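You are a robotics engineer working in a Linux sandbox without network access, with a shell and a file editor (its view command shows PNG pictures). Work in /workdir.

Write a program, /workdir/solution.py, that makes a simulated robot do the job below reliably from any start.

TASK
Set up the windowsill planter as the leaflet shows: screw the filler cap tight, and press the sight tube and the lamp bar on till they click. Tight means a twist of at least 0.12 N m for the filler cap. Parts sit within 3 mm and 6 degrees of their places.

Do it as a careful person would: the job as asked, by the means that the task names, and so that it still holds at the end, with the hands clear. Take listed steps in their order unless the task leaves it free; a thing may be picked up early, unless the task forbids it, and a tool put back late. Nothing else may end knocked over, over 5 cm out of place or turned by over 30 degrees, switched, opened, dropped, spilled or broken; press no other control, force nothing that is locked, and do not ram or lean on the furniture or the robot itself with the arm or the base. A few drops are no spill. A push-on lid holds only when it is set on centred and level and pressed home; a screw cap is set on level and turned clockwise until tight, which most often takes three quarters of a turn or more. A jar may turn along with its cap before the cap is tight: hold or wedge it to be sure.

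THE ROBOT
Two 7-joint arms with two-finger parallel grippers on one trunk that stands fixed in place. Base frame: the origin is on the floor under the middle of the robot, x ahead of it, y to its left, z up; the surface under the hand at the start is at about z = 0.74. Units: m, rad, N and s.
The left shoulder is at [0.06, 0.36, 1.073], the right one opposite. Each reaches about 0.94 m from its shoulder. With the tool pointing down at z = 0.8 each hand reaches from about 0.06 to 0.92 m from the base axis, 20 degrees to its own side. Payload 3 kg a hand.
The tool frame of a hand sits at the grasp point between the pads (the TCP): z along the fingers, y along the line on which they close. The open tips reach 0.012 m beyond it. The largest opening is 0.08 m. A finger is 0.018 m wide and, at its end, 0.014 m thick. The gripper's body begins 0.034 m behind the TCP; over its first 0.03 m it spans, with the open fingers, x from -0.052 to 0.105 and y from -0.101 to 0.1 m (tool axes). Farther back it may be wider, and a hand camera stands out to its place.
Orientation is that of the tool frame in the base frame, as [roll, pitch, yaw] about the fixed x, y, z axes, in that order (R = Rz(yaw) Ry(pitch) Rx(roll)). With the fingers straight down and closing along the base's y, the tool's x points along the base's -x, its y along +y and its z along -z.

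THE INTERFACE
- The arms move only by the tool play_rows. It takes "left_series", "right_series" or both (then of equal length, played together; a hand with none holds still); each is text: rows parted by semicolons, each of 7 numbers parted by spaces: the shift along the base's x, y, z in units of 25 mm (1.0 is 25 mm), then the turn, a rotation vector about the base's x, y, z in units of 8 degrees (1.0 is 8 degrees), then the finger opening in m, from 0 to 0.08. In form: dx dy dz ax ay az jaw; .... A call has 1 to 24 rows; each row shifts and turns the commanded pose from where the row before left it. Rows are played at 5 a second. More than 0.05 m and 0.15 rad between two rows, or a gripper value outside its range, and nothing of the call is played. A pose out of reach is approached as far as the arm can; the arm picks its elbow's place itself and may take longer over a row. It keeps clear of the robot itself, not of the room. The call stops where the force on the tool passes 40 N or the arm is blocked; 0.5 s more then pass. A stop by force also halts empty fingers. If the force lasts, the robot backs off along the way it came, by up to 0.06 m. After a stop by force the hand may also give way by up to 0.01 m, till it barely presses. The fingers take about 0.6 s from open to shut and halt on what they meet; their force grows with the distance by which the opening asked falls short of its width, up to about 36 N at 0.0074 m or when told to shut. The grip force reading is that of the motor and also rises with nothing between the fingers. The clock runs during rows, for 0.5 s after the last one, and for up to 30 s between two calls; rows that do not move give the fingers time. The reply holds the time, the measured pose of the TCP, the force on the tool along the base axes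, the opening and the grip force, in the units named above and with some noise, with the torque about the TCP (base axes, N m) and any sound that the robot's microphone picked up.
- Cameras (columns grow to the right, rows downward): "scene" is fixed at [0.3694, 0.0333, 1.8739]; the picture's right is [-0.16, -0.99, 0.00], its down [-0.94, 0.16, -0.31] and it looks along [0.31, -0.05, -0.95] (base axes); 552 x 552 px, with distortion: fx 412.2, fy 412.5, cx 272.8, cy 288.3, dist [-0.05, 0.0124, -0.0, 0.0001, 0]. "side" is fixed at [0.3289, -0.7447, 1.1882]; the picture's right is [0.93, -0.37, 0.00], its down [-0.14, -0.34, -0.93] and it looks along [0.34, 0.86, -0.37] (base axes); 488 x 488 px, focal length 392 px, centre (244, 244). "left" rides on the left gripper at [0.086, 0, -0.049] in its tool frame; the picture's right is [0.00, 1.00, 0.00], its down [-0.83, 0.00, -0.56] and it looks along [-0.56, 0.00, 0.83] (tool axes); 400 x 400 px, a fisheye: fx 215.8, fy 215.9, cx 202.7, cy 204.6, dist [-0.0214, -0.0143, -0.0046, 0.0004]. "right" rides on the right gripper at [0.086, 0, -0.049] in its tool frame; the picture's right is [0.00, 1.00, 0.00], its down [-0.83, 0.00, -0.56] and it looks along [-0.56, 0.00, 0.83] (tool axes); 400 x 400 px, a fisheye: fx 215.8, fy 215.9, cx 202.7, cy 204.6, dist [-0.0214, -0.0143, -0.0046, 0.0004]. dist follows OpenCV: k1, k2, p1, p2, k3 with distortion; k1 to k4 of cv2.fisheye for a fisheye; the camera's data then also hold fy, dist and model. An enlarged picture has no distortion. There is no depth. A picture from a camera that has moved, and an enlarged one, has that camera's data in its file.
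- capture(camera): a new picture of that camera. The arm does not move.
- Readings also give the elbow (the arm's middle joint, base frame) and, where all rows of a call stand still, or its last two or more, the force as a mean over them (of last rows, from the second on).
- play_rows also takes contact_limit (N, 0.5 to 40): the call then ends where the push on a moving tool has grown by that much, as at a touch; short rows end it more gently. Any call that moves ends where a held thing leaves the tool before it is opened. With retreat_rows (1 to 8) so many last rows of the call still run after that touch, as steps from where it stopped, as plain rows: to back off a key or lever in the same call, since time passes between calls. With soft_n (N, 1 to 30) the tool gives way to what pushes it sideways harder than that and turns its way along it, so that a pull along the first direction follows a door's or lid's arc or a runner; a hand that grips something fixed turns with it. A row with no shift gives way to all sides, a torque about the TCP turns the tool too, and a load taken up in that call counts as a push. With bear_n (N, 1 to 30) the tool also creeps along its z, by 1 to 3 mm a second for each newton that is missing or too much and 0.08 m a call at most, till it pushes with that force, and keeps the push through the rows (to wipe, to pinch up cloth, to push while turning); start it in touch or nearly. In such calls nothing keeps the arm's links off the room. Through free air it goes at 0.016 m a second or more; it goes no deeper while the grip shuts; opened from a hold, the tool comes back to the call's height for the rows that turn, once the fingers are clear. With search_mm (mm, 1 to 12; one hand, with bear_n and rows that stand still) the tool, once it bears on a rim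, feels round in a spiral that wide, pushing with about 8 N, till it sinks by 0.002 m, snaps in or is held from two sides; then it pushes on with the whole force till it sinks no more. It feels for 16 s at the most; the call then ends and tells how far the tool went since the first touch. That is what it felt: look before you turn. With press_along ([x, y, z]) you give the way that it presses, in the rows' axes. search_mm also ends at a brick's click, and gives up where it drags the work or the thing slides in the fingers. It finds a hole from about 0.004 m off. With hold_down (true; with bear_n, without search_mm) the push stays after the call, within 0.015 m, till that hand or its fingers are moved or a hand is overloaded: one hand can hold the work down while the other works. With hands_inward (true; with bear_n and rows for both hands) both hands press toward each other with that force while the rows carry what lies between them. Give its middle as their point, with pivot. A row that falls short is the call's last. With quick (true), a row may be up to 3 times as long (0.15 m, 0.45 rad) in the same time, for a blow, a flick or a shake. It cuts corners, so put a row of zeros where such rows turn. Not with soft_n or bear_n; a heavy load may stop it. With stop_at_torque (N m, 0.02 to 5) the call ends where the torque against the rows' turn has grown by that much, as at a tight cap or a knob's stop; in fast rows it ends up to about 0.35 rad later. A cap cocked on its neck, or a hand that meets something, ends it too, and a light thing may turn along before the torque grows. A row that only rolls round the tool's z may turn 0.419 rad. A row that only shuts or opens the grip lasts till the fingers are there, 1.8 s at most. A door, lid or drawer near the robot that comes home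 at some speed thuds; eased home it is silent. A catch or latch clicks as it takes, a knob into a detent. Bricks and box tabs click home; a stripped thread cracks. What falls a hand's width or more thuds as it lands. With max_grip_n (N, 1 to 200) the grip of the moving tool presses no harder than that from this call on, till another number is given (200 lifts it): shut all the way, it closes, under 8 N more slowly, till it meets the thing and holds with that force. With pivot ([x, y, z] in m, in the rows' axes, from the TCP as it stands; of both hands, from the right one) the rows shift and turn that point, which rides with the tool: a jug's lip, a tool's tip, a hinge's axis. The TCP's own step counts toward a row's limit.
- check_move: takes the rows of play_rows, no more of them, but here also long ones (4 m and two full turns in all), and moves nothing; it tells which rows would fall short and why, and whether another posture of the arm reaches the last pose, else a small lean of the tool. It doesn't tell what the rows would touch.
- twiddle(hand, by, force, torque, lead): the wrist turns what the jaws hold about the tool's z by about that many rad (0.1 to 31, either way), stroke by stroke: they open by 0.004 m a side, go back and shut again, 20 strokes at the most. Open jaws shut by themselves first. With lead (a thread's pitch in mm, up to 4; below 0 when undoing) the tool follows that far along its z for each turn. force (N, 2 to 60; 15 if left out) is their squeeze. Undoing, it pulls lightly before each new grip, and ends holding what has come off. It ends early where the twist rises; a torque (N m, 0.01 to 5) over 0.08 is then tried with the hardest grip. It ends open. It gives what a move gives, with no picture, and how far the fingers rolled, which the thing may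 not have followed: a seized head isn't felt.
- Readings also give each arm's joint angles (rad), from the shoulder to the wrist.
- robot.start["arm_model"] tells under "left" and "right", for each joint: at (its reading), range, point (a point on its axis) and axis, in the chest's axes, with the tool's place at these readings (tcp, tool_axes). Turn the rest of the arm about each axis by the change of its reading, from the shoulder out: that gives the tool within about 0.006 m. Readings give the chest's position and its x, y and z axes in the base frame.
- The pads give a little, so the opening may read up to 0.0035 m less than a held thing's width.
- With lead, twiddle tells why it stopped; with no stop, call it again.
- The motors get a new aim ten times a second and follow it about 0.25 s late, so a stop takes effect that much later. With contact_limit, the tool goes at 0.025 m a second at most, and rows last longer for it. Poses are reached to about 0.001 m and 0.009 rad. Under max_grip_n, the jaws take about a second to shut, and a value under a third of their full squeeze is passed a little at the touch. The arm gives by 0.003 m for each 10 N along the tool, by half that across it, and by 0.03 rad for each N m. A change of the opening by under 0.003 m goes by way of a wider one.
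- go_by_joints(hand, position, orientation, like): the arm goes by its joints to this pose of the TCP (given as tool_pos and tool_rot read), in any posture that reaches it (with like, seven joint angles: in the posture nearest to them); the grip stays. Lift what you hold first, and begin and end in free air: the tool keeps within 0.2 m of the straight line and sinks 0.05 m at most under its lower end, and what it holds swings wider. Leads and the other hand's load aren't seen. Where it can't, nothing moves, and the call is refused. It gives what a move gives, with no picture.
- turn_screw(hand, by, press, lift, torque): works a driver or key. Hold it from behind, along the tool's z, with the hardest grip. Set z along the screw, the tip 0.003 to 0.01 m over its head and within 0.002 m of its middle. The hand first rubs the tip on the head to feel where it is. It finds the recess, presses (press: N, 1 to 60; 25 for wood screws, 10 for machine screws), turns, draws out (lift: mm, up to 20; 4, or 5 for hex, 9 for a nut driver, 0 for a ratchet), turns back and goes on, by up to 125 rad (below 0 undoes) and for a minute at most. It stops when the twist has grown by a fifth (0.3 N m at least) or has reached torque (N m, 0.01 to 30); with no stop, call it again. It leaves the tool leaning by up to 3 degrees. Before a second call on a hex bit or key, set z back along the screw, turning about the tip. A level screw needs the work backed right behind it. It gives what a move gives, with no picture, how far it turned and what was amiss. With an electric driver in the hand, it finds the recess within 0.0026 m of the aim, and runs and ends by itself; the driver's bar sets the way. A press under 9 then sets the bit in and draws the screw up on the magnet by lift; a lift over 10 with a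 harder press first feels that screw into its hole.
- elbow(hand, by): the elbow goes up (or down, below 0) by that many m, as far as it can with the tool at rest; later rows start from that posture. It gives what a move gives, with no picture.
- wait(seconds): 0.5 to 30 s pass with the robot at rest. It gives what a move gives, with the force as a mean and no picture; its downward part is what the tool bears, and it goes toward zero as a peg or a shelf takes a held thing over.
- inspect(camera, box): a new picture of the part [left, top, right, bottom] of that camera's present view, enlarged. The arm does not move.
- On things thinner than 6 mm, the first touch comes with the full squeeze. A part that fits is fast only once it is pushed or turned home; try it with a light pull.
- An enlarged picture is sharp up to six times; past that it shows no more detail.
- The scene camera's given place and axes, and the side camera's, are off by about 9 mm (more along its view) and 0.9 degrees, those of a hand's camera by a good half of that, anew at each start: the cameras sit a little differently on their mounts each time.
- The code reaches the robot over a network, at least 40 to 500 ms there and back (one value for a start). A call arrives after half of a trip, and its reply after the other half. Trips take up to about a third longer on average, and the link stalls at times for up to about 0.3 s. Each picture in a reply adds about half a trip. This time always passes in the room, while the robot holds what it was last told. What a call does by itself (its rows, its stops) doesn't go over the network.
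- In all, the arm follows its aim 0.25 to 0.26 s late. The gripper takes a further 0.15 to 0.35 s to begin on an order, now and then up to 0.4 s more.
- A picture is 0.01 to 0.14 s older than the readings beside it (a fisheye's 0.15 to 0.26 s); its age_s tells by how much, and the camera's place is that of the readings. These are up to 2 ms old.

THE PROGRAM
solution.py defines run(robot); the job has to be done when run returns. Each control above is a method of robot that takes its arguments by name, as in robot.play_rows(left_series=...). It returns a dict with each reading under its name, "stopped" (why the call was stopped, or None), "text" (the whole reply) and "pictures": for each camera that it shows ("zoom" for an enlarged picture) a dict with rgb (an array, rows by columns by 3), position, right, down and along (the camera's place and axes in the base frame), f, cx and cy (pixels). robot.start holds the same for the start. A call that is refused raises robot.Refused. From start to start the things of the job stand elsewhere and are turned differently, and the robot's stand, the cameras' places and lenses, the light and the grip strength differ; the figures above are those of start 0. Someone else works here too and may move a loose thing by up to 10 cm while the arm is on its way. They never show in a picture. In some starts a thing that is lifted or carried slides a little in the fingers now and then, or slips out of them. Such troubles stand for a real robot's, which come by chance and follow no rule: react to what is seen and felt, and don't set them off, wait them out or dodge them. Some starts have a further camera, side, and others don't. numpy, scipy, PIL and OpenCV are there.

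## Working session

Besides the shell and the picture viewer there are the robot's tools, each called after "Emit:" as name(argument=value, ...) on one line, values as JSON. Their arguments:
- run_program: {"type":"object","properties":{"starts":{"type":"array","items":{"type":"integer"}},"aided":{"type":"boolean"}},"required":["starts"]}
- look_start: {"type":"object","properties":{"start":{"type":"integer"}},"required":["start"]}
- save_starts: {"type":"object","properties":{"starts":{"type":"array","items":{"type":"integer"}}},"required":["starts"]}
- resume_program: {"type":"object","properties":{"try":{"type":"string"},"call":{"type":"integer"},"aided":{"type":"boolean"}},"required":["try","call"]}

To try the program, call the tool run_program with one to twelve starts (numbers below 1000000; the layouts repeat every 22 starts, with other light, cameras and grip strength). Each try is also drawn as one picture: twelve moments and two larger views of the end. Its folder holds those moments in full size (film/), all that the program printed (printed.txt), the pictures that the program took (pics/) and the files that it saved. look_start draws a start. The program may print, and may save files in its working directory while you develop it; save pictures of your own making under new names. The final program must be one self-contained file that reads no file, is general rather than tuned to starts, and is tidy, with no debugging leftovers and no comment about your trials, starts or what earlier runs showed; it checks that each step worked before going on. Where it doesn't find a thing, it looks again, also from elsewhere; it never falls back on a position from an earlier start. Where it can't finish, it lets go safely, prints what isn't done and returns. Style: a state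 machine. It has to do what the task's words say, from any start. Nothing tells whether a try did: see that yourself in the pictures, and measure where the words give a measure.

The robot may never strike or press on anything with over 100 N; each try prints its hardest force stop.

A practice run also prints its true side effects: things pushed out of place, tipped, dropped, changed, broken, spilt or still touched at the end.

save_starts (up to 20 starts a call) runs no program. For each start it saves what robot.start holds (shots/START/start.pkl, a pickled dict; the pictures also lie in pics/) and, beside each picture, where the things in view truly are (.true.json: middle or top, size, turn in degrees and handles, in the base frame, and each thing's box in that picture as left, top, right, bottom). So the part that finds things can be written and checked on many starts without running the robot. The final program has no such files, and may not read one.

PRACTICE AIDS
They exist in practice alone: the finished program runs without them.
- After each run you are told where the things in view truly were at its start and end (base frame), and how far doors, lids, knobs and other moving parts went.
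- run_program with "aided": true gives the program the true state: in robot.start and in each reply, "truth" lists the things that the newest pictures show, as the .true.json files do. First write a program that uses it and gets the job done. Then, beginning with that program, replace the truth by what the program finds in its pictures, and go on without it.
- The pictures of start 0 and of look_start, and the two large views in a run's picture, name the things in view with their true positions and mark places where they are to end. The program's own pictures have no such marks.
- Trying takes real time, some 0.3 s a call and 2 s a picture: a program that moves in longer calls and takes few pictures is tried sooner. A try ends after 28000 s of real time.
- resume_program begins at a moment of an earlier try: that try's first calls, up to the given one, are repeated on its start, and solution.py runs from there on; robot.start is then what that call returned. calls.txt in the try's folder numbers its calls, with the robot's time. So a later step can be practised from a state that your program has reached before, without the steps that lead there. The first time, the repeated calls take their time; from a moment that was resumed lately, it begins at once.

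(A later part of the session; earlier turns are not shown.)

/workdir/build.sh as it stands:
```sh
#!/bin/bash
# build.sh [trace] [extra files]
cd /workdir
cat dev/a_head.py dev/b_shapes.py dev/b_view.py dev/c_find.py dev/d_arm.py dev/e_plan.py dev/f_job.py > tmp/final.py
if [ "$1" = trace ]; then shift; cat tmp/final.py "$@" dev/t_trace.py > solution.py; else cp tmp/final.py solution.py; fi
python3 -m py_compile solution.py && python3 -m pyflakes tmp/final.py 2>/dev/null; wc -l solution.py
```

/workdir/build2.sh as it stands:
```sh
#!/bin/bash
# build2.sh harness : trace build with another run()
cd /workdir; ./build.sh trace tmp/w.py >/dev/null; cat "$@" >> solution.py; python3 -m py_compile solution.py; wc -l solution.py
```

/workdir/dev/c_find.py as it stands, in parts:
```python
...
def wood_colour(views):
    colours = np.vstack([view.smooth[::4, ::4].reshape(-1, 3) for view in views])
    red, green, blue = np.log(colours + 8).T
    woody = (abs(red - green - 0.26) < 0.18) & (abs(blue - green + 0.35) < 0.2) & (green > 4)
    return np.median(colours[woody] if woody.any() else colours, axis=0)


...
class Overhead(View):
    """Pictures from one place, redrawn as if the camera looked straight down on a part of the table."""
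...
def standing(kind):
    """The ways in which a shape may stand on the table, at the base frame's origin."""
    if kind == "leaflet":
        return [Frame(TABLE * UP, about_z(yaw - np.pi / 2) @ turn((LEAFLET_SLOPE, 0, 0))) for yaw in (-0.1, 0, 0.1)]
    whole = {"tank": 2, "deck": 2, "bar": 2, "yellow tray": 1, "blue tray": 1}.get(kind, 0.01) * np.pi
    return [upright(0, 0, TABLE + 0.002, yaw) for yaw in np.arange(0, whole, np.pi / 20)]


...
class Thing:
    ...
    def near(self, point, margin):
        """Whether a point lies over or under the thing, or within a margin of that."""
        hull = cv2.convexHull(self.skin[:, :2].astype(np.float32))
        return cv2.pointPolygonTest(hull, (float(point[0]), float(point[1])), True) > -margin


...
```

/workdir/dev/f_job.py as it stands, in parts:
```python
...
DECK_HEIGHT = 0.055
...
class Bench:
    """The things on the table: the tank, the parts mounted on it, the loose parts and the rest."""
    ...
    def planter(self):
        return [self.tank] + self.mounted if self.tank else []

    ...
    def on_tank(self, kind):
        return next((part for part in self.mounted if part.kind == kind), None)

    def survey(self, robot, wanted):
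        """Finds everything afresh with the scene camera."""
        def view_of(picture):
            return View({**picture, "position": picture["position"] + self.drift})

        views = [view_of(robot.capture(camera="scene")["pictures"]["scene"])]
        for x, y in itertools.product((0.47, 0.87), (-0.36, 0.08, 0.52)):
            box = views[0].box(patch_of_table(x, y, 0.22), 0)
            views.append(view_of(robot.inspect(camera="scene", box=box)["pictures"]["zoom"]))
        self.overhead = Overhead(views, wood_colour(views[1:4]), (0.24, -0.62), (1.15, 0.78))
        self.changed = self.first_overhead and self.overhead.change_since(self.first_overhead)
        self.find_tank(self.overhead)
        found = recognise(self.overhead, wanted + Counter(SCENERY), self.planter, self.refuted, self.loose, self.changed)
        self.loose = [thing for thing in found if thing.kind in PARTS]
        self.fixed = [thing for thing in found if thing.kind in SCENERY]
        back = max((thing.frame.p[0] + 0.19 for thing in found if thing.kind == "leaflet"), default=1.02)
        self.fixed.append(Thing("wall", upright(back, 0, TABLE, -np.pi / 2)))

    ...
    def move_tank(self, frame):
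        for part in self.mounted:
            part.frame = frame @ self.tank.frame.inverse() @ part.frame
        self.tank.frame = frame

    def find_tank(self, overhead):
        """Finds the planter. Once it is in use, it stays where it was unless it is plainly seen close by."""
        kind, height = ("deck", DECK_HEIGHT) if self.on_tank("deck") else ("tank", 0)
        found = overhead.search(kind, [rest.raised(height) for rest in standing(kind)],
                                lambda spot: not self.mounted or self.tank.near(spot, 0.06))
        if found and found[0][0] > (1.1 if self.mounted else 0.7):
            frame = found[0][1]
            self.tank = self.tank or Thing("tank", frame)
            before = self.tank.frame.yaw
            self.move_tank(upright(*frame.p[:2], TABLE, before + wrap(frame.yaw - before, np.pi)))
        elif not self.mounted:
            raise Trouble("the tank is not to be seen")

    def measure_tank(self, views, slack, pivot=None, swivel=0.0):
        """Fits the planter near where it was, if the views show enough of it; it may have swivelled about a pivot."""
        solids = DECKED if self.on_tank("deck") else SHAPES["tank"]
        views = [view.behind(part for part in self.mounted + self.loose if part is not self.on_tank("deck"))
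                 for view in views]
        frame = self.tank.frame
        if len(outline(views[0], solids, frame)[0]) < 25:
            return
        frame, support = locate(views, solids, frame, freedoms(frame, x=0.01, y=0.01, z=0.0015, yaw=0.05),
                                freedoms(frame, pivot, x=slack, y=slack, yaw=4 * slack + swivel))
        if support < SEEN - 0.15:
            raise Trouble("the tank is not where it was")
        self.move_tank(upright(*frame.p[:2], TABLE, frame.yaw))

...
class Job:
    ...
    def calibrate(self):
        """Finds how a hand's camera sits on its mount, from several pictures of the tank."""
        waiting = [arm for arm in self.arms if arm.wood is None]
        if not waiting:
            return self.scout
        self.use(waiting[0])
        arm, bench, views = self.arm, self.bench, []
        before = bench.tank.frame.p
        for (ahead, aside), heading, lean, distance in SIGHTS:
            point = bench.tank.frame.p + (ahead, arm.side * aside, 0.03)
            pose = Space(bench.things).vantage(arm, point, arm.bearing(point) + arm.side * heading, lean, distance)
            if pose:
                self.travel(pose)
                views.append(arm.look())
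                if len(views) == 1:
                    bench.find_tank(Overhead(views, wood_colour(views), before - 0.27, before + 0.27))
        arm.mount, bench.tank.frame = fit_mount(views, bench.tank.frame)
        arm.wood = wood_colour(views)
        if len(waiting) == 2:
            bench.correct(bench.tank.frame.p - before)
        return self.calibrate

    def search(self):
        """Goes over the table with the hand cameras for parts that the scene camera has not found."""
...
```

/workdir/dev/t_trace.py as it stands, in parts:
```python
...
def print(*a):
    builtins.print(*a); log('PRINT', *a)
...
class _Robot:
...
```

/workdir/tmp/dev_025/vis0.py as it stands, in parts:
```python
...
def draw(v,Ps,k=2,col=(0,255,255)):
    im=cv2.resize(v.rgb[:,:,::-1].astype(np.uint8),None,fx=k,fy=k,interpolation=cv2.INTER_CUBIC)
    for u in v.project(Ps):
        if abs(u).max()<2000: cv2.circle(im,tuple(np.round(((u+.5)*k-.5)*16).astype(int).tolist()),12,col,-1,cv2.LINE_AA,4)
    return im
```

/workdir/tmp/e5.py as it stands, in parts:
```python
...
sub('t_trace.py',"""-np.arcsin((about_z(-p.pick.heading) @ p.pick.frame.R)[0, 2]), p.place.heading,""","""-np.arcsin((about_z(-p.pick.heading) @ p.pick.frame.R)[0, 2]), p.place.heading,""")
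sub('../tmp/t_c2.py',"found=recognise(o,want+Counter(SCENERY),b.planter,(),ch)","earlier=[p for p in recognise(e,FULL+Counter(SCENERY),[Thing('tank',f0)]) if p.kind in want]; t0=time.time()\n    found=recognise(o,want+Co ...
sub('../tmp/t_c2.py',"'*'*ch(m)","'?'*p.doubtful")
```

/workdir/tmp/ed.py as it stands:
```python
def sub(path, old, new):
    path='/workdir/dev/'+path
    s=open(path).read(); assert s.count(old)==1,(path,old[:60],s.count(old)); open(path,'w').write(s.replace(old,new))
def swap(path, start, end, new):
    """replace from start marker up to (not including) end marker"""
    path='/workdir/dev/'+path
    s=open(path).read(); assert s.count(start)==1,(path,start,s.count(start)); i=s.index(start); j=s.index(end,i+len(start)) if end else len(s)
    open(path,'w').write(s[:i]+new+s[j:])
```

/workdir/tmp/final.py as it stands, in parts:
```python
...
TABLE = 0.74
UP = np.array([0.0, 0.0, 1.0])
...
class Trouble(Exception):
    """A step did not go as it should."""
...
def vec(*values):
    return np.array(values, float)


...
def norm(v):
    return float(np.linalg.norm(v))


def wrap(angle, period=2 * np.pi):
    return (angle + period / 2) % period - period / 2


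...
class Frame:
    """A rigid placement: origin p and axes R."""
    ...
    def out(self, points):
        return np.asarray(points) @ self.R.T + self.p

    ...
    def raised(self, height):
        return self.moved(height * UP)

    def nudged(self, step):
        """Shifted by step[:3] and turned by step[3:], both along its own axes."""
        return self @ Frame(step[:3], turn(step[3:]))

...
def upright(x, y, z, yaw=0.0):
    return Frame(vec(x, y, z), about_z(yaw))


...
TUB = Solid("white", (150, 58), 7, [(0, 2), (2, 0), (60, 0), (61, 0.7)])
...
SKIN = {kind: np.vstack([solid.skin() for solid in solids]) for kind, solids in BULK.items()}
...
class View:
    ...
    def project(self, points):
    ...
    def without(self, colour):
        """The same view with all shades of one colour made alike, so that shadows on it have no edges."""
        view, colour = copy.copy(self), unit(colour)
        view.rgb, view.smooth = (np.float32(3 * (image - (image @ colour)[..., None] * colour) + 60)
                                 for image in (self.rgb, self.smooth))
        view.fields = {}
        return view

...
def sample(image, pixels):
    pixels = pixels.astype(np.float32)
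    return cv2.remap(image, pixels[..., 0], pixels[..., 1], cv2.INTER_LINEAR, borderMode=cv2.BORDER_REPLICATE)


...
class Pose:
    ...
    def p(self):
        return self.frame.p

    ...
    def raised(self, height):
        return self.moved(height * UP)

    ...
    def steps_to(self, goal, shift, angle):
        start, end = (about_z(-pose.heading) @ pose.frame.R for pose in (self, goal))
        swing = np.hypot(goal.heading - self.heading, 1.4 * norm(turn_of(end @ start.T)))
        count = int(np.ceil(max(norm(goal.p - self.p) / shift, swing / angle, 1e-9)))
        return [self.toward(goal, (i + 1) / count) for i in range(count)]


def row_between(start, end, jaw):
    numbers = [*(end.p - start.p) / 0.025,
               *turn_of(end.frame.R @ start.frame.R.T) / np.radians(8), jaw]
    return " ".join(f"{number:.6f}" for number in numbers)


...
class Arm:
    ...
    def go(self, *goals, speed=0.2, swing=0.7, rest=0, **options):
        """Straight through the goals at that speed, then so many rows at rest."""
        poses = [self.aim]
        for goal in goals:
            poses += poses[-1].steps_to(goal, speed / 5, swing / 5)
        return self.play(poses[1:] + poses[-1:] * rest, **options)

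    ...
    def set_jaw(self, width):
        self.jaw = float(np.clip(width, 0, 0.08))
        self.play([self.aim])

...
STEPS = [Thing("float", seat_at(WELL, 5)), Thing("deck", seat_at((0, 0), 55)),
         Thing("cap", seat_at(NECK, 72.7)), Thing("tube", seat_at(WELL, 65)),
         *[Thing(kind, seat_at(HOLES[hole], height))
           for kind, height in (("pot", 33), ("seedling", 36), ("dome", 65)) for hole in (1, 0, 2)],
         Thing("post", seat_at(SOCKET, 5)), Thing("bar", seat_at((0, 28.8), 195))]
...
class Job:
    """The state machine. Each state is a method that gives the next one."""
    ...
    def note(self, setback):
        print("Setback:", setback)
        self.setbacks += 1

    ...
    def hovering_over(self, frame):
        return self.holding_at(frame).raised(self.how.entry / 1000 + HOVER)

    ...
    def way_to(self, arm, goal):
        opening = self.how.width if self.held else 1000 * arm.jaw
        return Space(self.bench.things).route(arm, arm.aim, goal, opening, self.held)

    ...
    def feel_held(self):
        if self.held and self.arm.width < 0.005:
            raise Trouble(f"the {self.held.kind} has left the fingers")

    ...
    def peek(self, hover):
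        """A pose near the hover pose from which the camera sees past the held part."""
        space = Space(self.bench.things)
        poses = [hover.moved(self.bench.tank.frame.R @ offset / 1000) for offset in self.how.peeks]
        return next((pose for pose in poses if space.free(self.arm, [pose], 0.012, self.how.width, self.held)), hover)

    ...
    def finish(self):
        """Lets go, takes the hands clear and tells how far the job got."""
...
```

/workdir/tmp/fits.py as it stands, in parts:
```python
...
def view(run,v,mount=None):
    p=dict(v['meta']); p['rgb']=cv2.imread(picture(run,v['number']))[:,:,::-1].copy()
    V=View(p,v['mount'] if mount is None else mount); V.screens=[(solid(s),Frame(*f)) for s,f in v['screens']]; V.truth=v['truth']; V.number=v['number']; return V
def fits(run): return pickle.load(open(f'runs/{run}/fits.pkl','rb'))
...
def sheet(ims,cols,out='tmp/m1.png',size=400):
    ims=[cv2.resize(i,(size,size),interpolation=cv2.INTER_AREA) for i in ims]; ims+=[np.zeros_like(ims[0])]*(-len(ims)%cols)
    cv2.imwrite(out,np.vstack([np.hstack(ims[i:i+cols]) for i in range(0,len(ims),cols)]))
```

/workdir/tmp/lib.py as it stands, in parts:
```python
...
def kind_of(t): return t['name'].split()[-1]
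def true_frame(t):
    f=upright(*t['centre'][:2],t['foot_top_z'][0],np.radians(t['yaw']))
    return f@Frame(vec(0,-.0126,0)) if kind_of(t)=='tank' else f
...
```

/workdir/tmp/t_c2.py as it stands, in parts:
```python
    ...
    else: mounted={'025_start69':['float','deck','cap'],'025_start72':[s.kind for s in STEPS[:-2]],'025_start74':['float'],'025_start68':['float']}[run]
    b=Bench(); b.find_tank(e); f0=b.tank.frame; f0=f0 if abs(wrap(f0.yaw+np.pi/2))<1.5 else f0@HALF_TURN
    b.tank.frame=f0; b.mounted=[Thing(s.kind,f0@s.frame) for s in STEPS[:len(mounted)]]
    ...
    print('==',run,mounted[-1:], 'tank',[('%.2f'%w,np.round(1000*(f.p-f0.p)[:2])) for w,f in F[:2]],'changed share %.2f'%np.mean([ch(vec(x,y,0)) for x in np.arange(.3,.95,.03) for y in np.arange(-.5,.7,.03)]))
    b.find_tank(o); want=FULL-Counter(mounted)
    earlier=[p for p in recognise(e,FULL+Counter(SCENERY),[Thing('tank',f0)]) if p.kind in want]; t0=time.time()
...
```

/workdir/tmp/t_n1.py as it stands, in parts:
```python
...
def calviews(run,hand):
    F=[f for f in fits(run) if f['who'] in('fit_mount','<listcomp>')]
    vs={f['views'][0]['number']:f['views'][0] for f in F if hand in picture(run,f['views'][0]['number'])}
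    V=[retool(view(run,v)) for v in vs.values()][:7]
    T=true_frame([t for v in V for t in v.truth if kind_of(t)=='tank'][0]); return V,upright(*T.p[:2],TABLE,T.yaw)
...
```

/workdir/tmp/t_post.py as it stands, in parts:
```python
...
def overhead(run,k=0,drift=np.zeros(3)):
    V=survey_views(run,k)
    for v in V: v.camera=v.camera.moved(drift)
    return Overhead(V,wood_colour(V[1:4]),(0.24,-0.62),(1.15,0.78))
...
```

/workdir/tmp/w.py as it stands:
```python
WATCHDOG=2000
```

```bash
cd /workdir; cat tmp/t_n1.py; cat tmp/fits.py | head -40; grep -n -E "^(survey|calibrate|recover)|EXC|mount|PRINT" runs/025_start79/log.txt | head -30 | cut -c1-220
```

```text
from fits import *
from t_mt import hand_of
def retool(v):
    tool=v.screens[0][1]@BACKWARD; v.given=Frame(tool.out(CAMERA_AT),v.given.R); v.camera=v.given; return v
def calviews(run,hand):
    F=[f for f in fits(run) if f['who'] in('fit_mount','<listcomp>')]
    vs={f['views'][0]['number']:f['views'][0] for f in F if hand in picture(run,f['views'][0]['number'])}
    V=[retool(view(run,v)) for v in vs.values()][:7]
    T=true_frame([t for v in V for t in v.truth if kind_of(t)=='tank'][0]); return V,upright(*T.p[:2],TABLE,T.yaw)
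if __name__=='__main__':
  M={}; rng=np.random.default_rng(0)
  for s in (44,48,49,51,53,55,58,59,60,61,64,65):
    for hand in HANDS:
        run=f'024_start{s}'; V,T=calviews(run,hand); t=time.time()
        g=(T@HALF_TURN if rng.random()<.5 else T).nudged(rng.normal(size=6)*(.005,.005,0,0,0,.02))
        m,f=fit_mount(V,g); M[s,hand[0]]=m
        print(s,hand[0],(1000*m).round(1),(1000*(f.p-T.p)[:2]).round(1),'yaw %.1f'%np.degrees(wrap(f.yaw-T.yaw)),'sup %.2f'%refine(V,SHAPES['tank'],f,1e-6*np.eye(6))[1],'%.1fs'%(time.time()-t),flush=True)
  pickle.dump(M,open('tmp/mounts24b.pkl','wb'))
from lib import *
def solid(d):
    s=Solid(d['colour'],1000*d['half'],1000*d['corner'],1000*d['profile'],1000*d['at']); return s
@functools.cache
def index(run):
    calls=[int(l.split()[0]) for l in open(f'runs/{run}/calls.log') if l.split()[-1] in('capture','inspect')]
    files=[f for f in sorted(glob.glob(f'runs/{run}/pics/*.png'),key=lambda f:int(os.path.basename(f).split('_')[0])) if '/000_' not in f]
    if len(calls)!=len(files): print('count differs',run,len(calls),len(files))
    return dict(zip(calls,files))
def picture(run,number): return index(run)[number]
def view(run,v,mount=None):
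    p=dict(v['meta']); p['rgb']=cv2.imread(picture(run,v['number']))[:,:,::-1].copy()
    V=View(p,v['mount'] if mount is None else mount); V.screens=[(solid(s),Frame(*f)) for s,f in v['screens']]; V.truth=v['truth']; V.number=v['number']; return V
def fits(run): return pickle.load(open(f'runs/{run}/fits.pkl','rb'))
def get(run,number,who=None,kind=None):
    for f in fits(run):
        if f['views'][0]['number']==number and (not who or f['who']==who) and (not kind or f['kind']==kind):
            return [view(run,v) for v in f['views']],[solid(s) for s in f['solids']],Frame(*f['frame']),f['ways'],f['slack'],Frame(*f['out']),f
def nearest(truth,kind,p): return min([t for t in truth if kind_of(t)==kind],key=lambda t:norm((vec(*t['centre'])-p)[:2]))
def sheet(ims,cols,out='tmp/m1.png',size=400):
    ims=[cv2.resize(i,(size,size),interpolation=cv2.INTER_AREA) for i in ims]; ims+=[np.zeros_like(ims[0])]*(-len(ims)%cols)
    cv2.imwrite(out,np.vstack([np.hstack(ims[i:i+cols]) for i in range(0,len(ims),cols)]))
1:survey t=0 #0 cpu 1 float
3:calibrate t=8 #9 cpu 12 float
4:  EXC Trouble('the pictures of the tank do not agree') ['calibrate:1422', 'fit_mount:1151']
5:PRINT Setback: the pictures of the tank do not agree
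6:recover t=61 #23 cpu 18 float
7:survey t=68 #24 cpu 18 float
9:calibrate t=76 #33 cpu 29 float
10:  EXC Trouble('the pictures of the tank do not agree') ['calibrate:1422', 'fit_mount:1151']
11:PRINT Setback: the pictures of the tank do not agree
12:recover t=128 #47 cpu 34 float
13:survey t=134 #48 cpu 34 float
15:calibrate t=143 #57 cpu 44 float
16:  EXC Trouble('the pictures of the tank do not agree') ['calibrate:1422', 'fit_mount:1151']
17:PRINT Setback: the pictures of the tank do not agree
18:recover t=194 #71 cpu 48 float
19:survey t=200 #72 cpu 48 float
21:calibrate t=208 #81 cpu 55 float
22:  EXC Trouble('the pictures of the tank do not agree') ['calibrate:1422', 'fit_mount:1151']
23:PRINT Setback: the pictures of the tank do not agree
24:recover t=256 #95 cpu 60 float
25:survey t=262 #96 cpu 60 float
27:calibrate t=270 #105 cpu 70 float
28:  mount left [-0.9  1.   3.4  8.3  8.7 -5. ] drift [8.6 3.  0. ] err [0.2 0.1 0.5] tilt 0.0/0 yaw 0.0
29:calibrate t=321 #119 cpu 79 float
30:  mount right [-2.4 -1.6 -4.2 -0.5 -3.7 -5.2] drift [8.6 3.  0. ] err [ 0.3 -0.3  0.5] tilt 0.0/0 yaw -0.1
31:calibrate t=374 #135 cpu 86 float
32:  mount right [-2.4 -1.6 -4.2 -0.5 -3.7 -5.2] drift [8.6 3.  0. ] err [ 0.3 -0.3  0.5] tilt 0.0/0 yaw -0.1
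93:     #283 the torque grew by the amount asked; the commanded pose is now the mea   F [-0.4 -0.1  0.3] z0.8239
331:  EXC Trouble('the bar is not where it was') ['pick:1498', 'confirm:1255']
332:PRINT Setback: the bar is not where it was
```

```bash
cd /workdir/tmp; cat > t_n2.py <<'EOF'
from t_n1 import *
run='025_start79'
F=[f for f in fits(run) if f['who'] in('fit_mount','<listcomp>')]
print([(f['views'][0]['number'],round(f['support'],2)) for f in F[:60]])
ims=[]
for f in F[:7]:
    v=view(run,f['views'][0]); T=true_frame([t for t in v.truth if kind_of(t)=='tank'][0])
    fr=Frame(*f['frame']); print(v.number,'guess err',(1000*(fr.p-T.p)).round(1),'out err',(1000*(Frame(*f['out']).p-T.p)).round(1))
    ims.append(draw(v,[([TUB],Frame(*f['out']))]))
V,T=calviews(run,'left'); fr=Frame(*F[0]['frame'])
inside = V[0].project(fr.out(SKIN["tank"] * (0.7, 0.5, 1))); white = np.median(sample(V[0].smooth, inside[None])[0], axis=0); print(white)
ims.append(np.clip(V[0].without(white).rgb[:,:,::-1],0,255).astype(np.uint8))
sheet(ims,4)
EOF
export OMP_NUM_THREADS=1; timeout 200 python3 t_n2.py
```

```text
[(11, 0.77), (13, 0.49), (15, 0.57), (17, 0.8), (19, 0.52), (21, 0.66), (23, 0.61), (35, 0.75), (37, 0.52), (39, 0.56), (41, 0.72), (43, 0.5), (45, 0.62), (47, 0.58), (59, 0.76), (61, 0.51), (63, 0.59), (65, 0.84), (67, 0.52), (69, 0.63), (71, 0.56), (83, 0.75), (85, 0.53), (87, 0.58), (89, 0.74), (91, 0.54), (93, 0.66), (95, 0.66), (107, 0.97), (109, 0.94), (111, 0.99), (113, 0.92), (115, 0.96), (117, 0.84), (119, 0.72), (107, 0.97), (109, 0.94), (111, 0.99), (113, 0.92), (115, 0.96), (117, 0.9), (119, 0.73), (107, 0.97), (109, 0.95), (111, 0.99), (113, 0.92), (115, 0.96), (117, 0.89), (119, 0.73), (123, 1.0), (125, 1.0), (127, 0.96), (129, 0.94), (131, 1.0), (133, 0.94), (135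, 0.82), (123, 1.0), (125, 1.0), (127, 0.96), (129, 0.94)]
11 guess err [251.6  49.    0. ] out err [260.2  49.   -1.2]
13 guess err [251.6  49.    0. ] out err [262.6  61.2   8.9]
15 guess err [251.6  49.    0. ] out err [264.9  45.7   5.4]
17 guess err [251.6  49.    0. ] out err [257.3  52.2  -0.1]
19 guess err [251.6  49.    0. ] out err [256.1  40.2  17.6]
21 guess err [251.6  49.    0. ] out err [264.2  54.6  -3.1]
23 guess err [251.6  49.    0. ] out err [277.7  17.1   5.9]
[143.86 135.38 121.27]
```

View /workdir/tmp/m1.png

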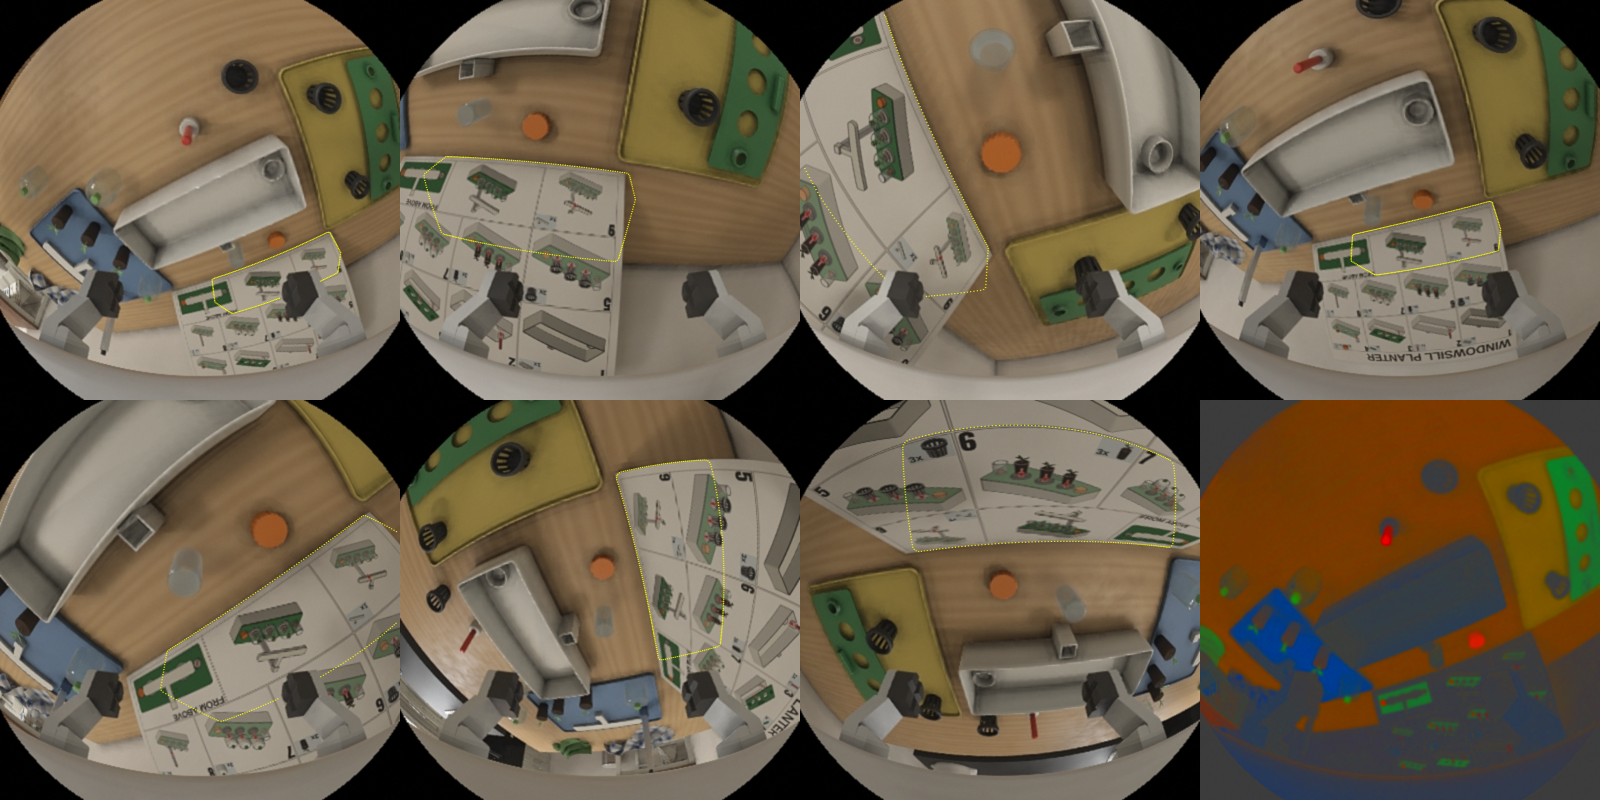

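```bash
cd /workdir; cat > tmp/e6.py <<'EOF'
import sys; sys.path.insert(0,'/workdir/tmp')
from ed import *
swap('f_job.py','''    def find_tank(self, overhead):''','''    def measure_tank(''','''    def find_tank(self, overhead, anywhere):
        """Finds the planter. One that is known stays where it was, unless it is plainly seen close by."""
        kind, height = ("deck", DECK_HEIGHT) if self.on_tank("deck") else ("tank", 0)
        found = overhead.search(kind, [rest.raised(height) for rest in standing(kind)],
                                lambda spot: anywhere or self.tank.near(spot, 0.06))
        if found and found[0][0] > (0.7 if anywhere else 1.0):
            frame = found[0][1]
            self.tank = self.tank or Thing("tank", frame)
            before = self.tank.frame.yaw
            self.move_tank(upright(*frame.p[:2], TABLE, before + wrap(frame.yaw - before, np.pi)))
        elif anywhere:
            raise Trouble("the tank is not to be seen")

''')
sub('f_job.py','self.find_tank(self.overhead)','self.find_tank(self.overhead, anywhere=not self.mounted)')
sub('f_job.py','''                    bench.find_tank(Overhead(views, wood_colour(views), before - 0.27, before + 0.27))''','''                    bench.find_tank(Overhead(views, wood_colour(views), before - 0.27, before + 0.27), anywhere=False)''')
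sub('../tmp/t_c2.py','b.find_tank(e)','b.find_tank(e,True)'); sub('../tmp/t_c2.py','b.find_tank(o)','b.find_tank(o,not b.mounted)')
EOF
python3 tmp/e6.py; ./build.sh; cd tmp; cat > t_n3.py <<'EOF'
from t_n1 import *
for run in sorted(glob.glob('runs/02[45]_start*')):
    run=run[5:]
    try: V,T=calviews(run,'left')
    except Exception as e: print(run,e); continue
    b=Bench(); b.tank=Thing('tank',T.nudged(vec(.008,.008,0,0,0,.02))); o=Overhead(V[:1],wood_colour(V[:1]),T.p-.27,T.p+.27)
    F=o.search('tank',standing('tank'),lambda s:b.tank.near(s,.06)); print(run[4:],[('%.2f'%w,int(1000*norm((f.p-T.p)[:2]))) for w,f in F[:2]],end='; ')
EOF
export OMP_NUM_THREADS=1; timeout 300 python3 t_n3.py
```

```text
1871 solution.py
start44 [('0.97', 50), ('0.63', 136)]; start48 [('1.29', 12), ('1.17', 33)]; start49 [('1.11', 22), ('0.36', 114)]; start51 [('1.32', 18), ('1.05', 20)]; start53 [('1.32', 10), ('1.22', 10)]; start55 [('1.27', 6), ('1.10', 28)]; start58 [('1.20', 10), ('1.20', 31)]; start59 [('1.31', 3), ('1.15', 11)]; start60 [('1.25', 2), ('1.10', 28)]; count differs 024_start61 198 199
start61 [('1.23', 20), ('1.02', 14)]; start64 [('1.26', 2), ('1.23', 10)]; start65 [('1.37', 10), ('1.05', 27)]; start66 [('1.30', 10), ('0.95', 15)]; start67 [('1.33', 6), ('0.99', 18)]; start68 [('1.26', 10), ('1.24', 10)]; start69 [('1.29', 10), ('1.19', 36)]; start72 [('1.23', 10), ('1.10', 18)]; start74 [('1.17', 10), ('0.97', 32)]; start76 [('1.21', 15), ('0.98', 16)]; start78 [('1.01', 10), ('0.80', 43)]; start79 [('1.10', 16), ('0.95', 16)]; start80 [('1.23', 17), ('1.13', 8)]; start82 [('1.19', 22), ('0.59', 114)]; start83 [('1.05', 4), ('0.80', 49)]; 
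```

```bash
cd /workdir; cat > dev/t_drop2.py <<'EOF'
# practice only: lets each part fall once, to exercise the recovery
def run(robot):
    robot = _Robot(robot); job = _T['job'] = Job(robot); bench = job.bench
    seed = int(1e4 * abs(robot.start['right_tool_pos'][0] + robot.start['left_tool_pos'][1])); rng = np.random.default_rng(seed)
    first = [STEPS[i] for i in (0, 1, 3, 4, 7, 10, 13, 14)]
    job.steps = first + [s for s in STEPS if s not in first]
    dropped = set() if seed % 2 else {'deck'}
    def drop():
        arm = job.arm; kind = job.held.kind; dropped.add(kind)
        way = job.way_to(arm, job.peek(job.hovering_over(bench.tank.frame @ job.seat)))
        poses = [arm.aim]
        for g in (way[0], way[0], way[1], way[1], way[2]): poses += poses[-1].steps_to(g, 0.14 / 5, 0.7 / 5)
        keep = [i for i, p in enumerate(poses[:20]) if not bench.tank.near((p.frame @ job.held.frame).p, 0.07)] or [0]
        k = int(rng.choice(keep[len(keep) // 3:]))
        w = arm.width + 0.005; path = (poses + poses[-1:] * 4)[:k + 5]
        rows = [row_between(a, b, 0 if i < k else w) for i, (a, b) in enumerate(zip(path, path[1:]))]
        for i in range(0, len(rows), 24): arm.reply = robot.play_rows(**{arm.name + '_series': ';'.join(rows[i:i + 24])})
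        arm.aim, arm.jaw = path[-1], w; arm.go(arm.aim.raised(0.03), rest=3); arm.set_jaw(0)
        T = robot.capture(camera='scene')['truth']
        log('DROPPED', kind, 'row', k, 'of', len(poses), [(np.round(t['centre'], 3).tolist(), t['tilt']) for t in T if t['name'].split()[-1] == kind])
        job.feel_held()
    state = job.survey
    try:
        for _ in range(300):
            try:
                if state == job.align and job.held.kind not in dropped: drop()
                state = state()
            except job.troubles as e: job.note(e); state = job.recover
            if job.setbacks > 3:
                log('GIVEN UP', job.steps[0].kind); lost = job.steps.pop(0); job.setbacks = 0
                if lost.kind == 'deck': break
                if lost.kind == 'post': break
                if lost.kind == 'pot': job.steps = [s for s in job.steps if s is not first[4]]
            if state == job.choose and job.steps[0] not in first: break
            if state is None: break
        job.finish()
    finally:
        pickle.dump(_T['fits'], open('fits.pkl', 'wb')); robot.capture(camera='scene'); log('END', robot.t, robot.n)
EOF
echo "WATCHDOG=2300" > tmp/w.py; ./build2.sh dev/t_drop2.py; python3 -m pyflakes tmp/final.py; python3 tmp/lint.py | tail -30
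```

```text
2017 solution.py
unused local along in skin
unused local inward in outline
unused local at in misfit
unused local outward in bare
unused local spot in rests_near
unused local white in fit_mount
unused local slack in fit_mount
unused local height in find_tank
unused local screened in examine
unused local pivot in examine
unused local shown in see_seated
unused globals ['run']
unused attrs []
unknown attrs set()
long lines [101, 674, 714, 1074, 1139, 1269, 1645]
python3.13: No module named pyflakes
```

Emit:
run_program(starts=[84,85,87,90], aided=true)

```text
start 84: the program did not end by itself; ended at 1248 s after 715 calls; force stops 0; side effects: none; picture: runs/027_start84/film.png
truly, at the start (base frame, m): planter tank middle [0.657, 0.085, 0.77], turned -90.0 degrees; level float middle [0.878, 0.347, 0.78], turned 162.0 degrees; planter deck middle [0.642, 0.467, 0.756], turned -1.0 degrees; net pot middle [0.523, 0.134, 0.761], turned 172.0 degrees; seedling middle [0.46, -0.08, 0.774], turned -3.0 degrees; seedling dome middle [0.467, 0.042, 0.772], turned -162.0 degrees; net pot middle [0.454, 0.192, 0.761], turned -89.0 degrees; seedling middle [0.78, 0.05, 0.774], turned -32.0 degrees; seedling dome middle [0.411, -0.217, 0.772], turned -166.0 degrees; net pot middle [0.785, 0.215, 0.761], turned -40.0 degrees; seedling middle [0.517, -0.313, 0.778], turned -127.0 degrees; seedling dome middle [0.886, -0.193, 0.772], turned 147.0 degrees; lamp post middle [0.787, -0.27, 0.845], turned -90.0 degrees; sight tube middle [0.513, 0.372, 0.769], turned 56.0 degrees; filler cap middle [0.541, 0.312, 0.752], turned -36.0 degrees; lamp bar middle [0.662, -0.296, 0.753], turned 0.0 degrees
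truly, at the end (base frame, m): planter tank middle [0.658, 0.085, 0.77], turned -90.0 degrees; level float middle [0.738, 0.154, 0.751], turned -171.0 degrees; planter deck middle [0.646, 0.085, 0.807], turned -90.0 degrees; net pot middle [0.639, 0.084, 0.794], turned 173.0 degrees; seedling middle [0.494, -0.038, 0.774], turned 2.0 degrees; seedling dome middle [0.5, 0.13, 0.772], turned -166.0 degrees; net pot middle [0.454, 0.192, 0.761], turned -89.0 degrees; seedling middle [0.78, 0.05, 0.774], turned -32.0 degrees; seedling dome middle [0.411, -0.217, 0.772], turned -166.0 degrees; net pot middle [0.794, 0.101, 0.761], turned 62.0 degrees; seedling middle [0.638, 0.085, 0.81], turned -116.0 degrees; seedling dome middle [0.735, -0.186, 0.772], turned 54.0 degrees; lamp post middle [0.787, -0.27, 0.845], turned -88.0 degrees; sight tube middle [0.637, 0.209, 0.83], turned 37.0 degrees; filler cap middle [0.541, 0.312, 0.752], turned -36.0 degrees; lamp bar middle [0.662, -0.296, 0.753], turned 0.0 degrees
Setback: the float has left the fingers
Setback: no hand can get at the float
Setback: no hand can get at the float
Setback: no hand can get at the float
Setback: the deck has left the fingers
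Setback: the tube has left the fingers
Setback: the pot has left the fingers
Setback: the seedling has left the fingers
Setback: the dome has left the fingers
Setback: the dome is not where it was

start 85: the program ran to its end; ended at 1296 s after 518 calls; force stops 0; side effects: pl float on the floor; picture: runs/027_start85/film.png
truly, at the start (base frame, m): planter tank middle [0.657, 0.185, 0.77], turned -90.0 degrees; level float middle [0.527, 0.229, 0.78], turned 17.0 degrees; planter deck middle [0.667, 0.563, 0.756], turned 0.0 degrees; net pot middle [0.373, 0.395, 0.761], turned 137.0 degrees; seedling middle [0.393, -0.076, 0.774], turned 97.0 degrees; seedling dome middle [0.487, 0.121, 0.772], turned 130.0 degrees; net pot middle [0.777, 0.287, 0.761], turned -83.0 degrees; seedling middle [0.415, 0.0, 0.774], turned 151.0 degrees; seedling dome middle [0.639, -0.061, 0.776], turned -164.0 degrees; net pot middle [0.782, 0.454, 0.765], turned -145.0 degrees; seedling middle [0.544, 0.039, 0.774], turned 145.0 degrees; seedling dome middle [0.887, -0.112, 0.772], turned -73.0 degrees; lamp post middle [0.787, -0.17, 0.845], turned -90.0 degrees; sight tube middle [0.585, 0.425, 0.769], turned -154.0 degrees; filler cap middle [0.468, 0.297, 0.748], turned 146.0 degrees; lamp bar middle [0.662, -0.196, 0.753], turned 0.0 degrees
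truly, at the end (base frame, m): planter tank middle [0.657, 0.185, 0.77], turned -90.0 degrees; level float middle [0.242, 0.233, 0.011], turned -3.0 degrees; planter deck middle [0.646, 0.185, 0.807], turned -90.0 degrees; net pot middle [0.43, 0.4, 0.761], turned 133.0 degrees; seedling middle [0.637, 0.186, 0.81], turned 127.0 degrees; seedling dome middle [0.536, 0.068, 0.768], turned -76.0 degrees; net pot middle [0.639, 0.185, 0.794], turned -93.0 degrees; seedling middle [0.415, 0.0, 0.774], turned 151.0 degrees; seedling dome middle [0.639, 0.186, 0.837], turned -153.0 degrees; net pot middle [0.782, 0.454, 0.765], turned -145.0 degrees; seedling middle [0.55, 0.028, 0.774], turned 150.0 degrees; seedling dome middle [0.887, -0.112, 0.772], turned -73.0 degrees; lamp post middle [0.755, 0.114, 0.748], turned 91.0 degrees; sight tube middle [0.638, 0.309, 0.83], turned 150.0 degrees; filler cap middle [0.468, 0.297, 0.748], turned 146.0 degrees; lamp bar middle [0.662, -0.196, 0.753], turned 0.0 degrees
Setback: the float has left the fingers
Setback: no hand can get at the float
Setback: no hand can get at the float
Setback: no hand can get at the float
Setback: the deck has left the fingers
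Setback: the tube has left the fingers
Setback: the tube is not where it was
Setback: the pot has left the fingers
Setback: the seedling has left the fingers
Setback: the dome has left the fingers
Setback: the post has left the fingers
Setback: no hand can get at the post
Setback: no hand can get at the post
Setback: no hand can get at the post
Not done: seat the bar, seat the cap, seat the pot, seat the pot, seat the seedling, seat the seedling, seat the dome, seat the dome, tighten the cap

start 87: the program ran to its end; ended at 1070 s after 386 calls; force stops 0; side effects: none; picture: runs/027_start87/film.png
truly, at the start (base frame, m): planter tank middle [0.641, -0.025, 0.77], turned -3.0 degrees; level float middle [0.508, 0.096, 0.78], turned 179.0 degrees; planter deck middle [0.652, 0.463, 0.756], turned -3.0 degrees; net pot middle [0.641, 0.107, 0.761], turned 92.0 degrees; seedling middle [0.52, -0.308, 0.778], turned 96.0 degrees; seedling dome middle [0.546, -0.199, 0.776], turned 136.0 degrees; net pot middle [0.669, 0.336, 0.765], turned 35.0 degrees; seedling middle [0.451, -0.032, 0.774], turned 105.0 degrees; seedling dome middle [0.403, -0.188, 0.772], turned 169.0 degrees; net pot middle [0.461, 0.214, 0.761], turned 160.0 degrees; seedling middle [0.66, -0.141, 0.774], turned -176.0 degrees; seedling dome middle [0.885, -0.285, 0.772], turned -148.0 degrees; lamp post middle [0.787, -0.32, 0.845], turned -90.0 degrees; sight tube middle [0.721, 0.102, 0.765], turned -171.0 degrees; filler cap middle [0.586, 0.208, 0.748], turned 170.0 degrees; lamp bar middle [0.662, -0.346, 0.753], turned 0.0 degrees
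truly, at the end (base frame, m): planter tank middle [0.64, -0.024, 0.77], turned -3.0 degrees; level float middle [0.515, -0.037, 0.785], turned -153.0 degrees; planter deck middle [0.639, -0.035, 0.807], turned -3.0 degrees; net pot middle [0.639, -0.043, 0.794], turned 77.0 degrees; seedling middle [0.568, -0.126, 0.774], turned 30.0 degrees; seedling dome middle [0.546, -0.199, 0.776], turned 136.0 degrees; net pot middle [0.669, 0.336, 0.765], turned 35.0 degrees; seedling middle [0.639, -0.043, 0.81], turned 172.0 degrees; seedling dome middle [0.399, -0.189, 0.772], turned 169.0 degrees; net pot middle [0.463, 0.213, 0.761], turned 160.0 degrees; seedling middle [0.66, -0.141, 0.774], turned -176.0 degrees; seedling dome middle [0.639, -0.042, 0.837], turned -92.0 degrees; lamp post middle [0.635, -0.166, 0.786], turned 87.0 degrees; sight tube middle [0.747, 0.085, 0.755], turned -124.0 degrees; filler cap middle [0.586, 0.208, 0.748], turned 170.0 degrees; lamp bar middle [0.662, -0.346, 0.753], turned 0.0 degrees
Setback: the float has left the fingers
Setback: the tube has left the fingers
Setback: no hand can get at the tube
Setback: no hand can get at the tube
Setback: no hand can get at the tube
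Setback: the pot has left the fingers
Setback: the seedling has left the fingers
Setback: the dome has left the fingers
Setback: the post has left the fingers
Setback: no hand can get at the post
Setback: no hand can get at the post
Setback: no hand can get at the post
Not done: seat the bar, seat the cap, seat the pot, seat the pot, seat the seedling, seat the seedling, seat the dome, seat the dome, tighten the cap

start 90: the program ran to its end; ended at 809 s after 370 calls; force stops 0; side effects: none; picture: runs/027_start90/film.png
truly, at the start (base frame, m): planter tank middle [0.657, 0.085, 0.77], turned -90.0 degrees; level float middle [0.511, 0.165, 0.78], turned -166.0 degrees; planter deck middle [0.667, 0.463, 0.756], turned 0.0 degrees; net pot middle [0.412, 0.264, 0.761], turned 159.0 degrees; seedling middle [0.424, -0.091, 0.774], turned -166.0 degrees; seedling dome middle [0.459, -0.254, 0.772], turned 83.0 degrees; net pot middle [0.627, 0.319, 0.765], turned 167.0 degrees; seedling middle [0.417, -0.188, 0.774], turned 175.0 degrees; seedling dome middle [0.662, -0.147, 0.776], turned -90.0 degrees; net pot middle [0.781, 0.151, 0.761], turned 107.0 degrees; seedling middle [0.813, -0.162, 0.778], turned -92.0 degrees; seedling dome middle [0.788, 0.057, 0.772], turned -141.0 degrees; lamp post middle [0.787, -0.27, 0.845], turned -90.0 degrees; sight tube middle [0.51, 0.04, 0.765], turned 82.0 degrees; filler cap middle [0.556, 0.336, 0.752], turned -148.0 degrees; lamp bar middle [0.662, -0.296, 0.753], turned 0.0 degrees
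truly, at the end (base frame, m): planter tank middle [0.657, 0.085, 0.77], turned -90.0 degrees; level float middle [0.637, 0.21, 0.785], turned 134.0 degrees; planter deck middle [0.646, 0.085, 0.807], turned -90.0 degrees; net pot middle [0.431, 0.249, 0.761], turned 159.0 degrees; seedling middle [0.424, -0.091, 0.774], turned -166.0 degrees; seedling dome middle [0.459, -0.254, 0.772], turned 83.0 degrees; net pot middle [0.627, 0.319, 0.765], turned 167.0 degrees; seedling middle [0.418, -0.189, 0.774], turned 175.0 degrees; seedling dome middle [0.638, 0.087, 0.837], turned -80.0 degrees; net pot middle [0.638, 0.087, 0.794], turned 107.0 degrees; seedling middle [0.638, 0.086, 0.81], turned -92.0 degrees; seedling dome middle [0.789, 0.056, 0.772], turned -141.0 degrees; lamp post middle [0.766, -0.134, 0.758], turned -166.0 degrees; sight tube middle [0.637, 0.209, 0.83], turned 84.0 degrees; filler cap middle [0.556, 0.336, 0.752], turned -148.0 degrees; lamp bar middle [0.662, -0.296, 0.753], turned 0.0 degrees
Setback: the float has left the fingers
Setback: the tube has left the fingers
Setback: the pot has left the fingers
Setback: the seedling has left the fingers
Setback: the dome has left the fingers
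Setback: the post has left the fingers
Setback: there is less room round the post than there seemed to be
Setback: no hand can get at the post
Setback: no hand can get at the post
Not done: seat the bar, seat the cap, seat the pot, seat the pot, seat the seedling, seat the seedling, seat the dome, seat the dome, tighten the cap
```

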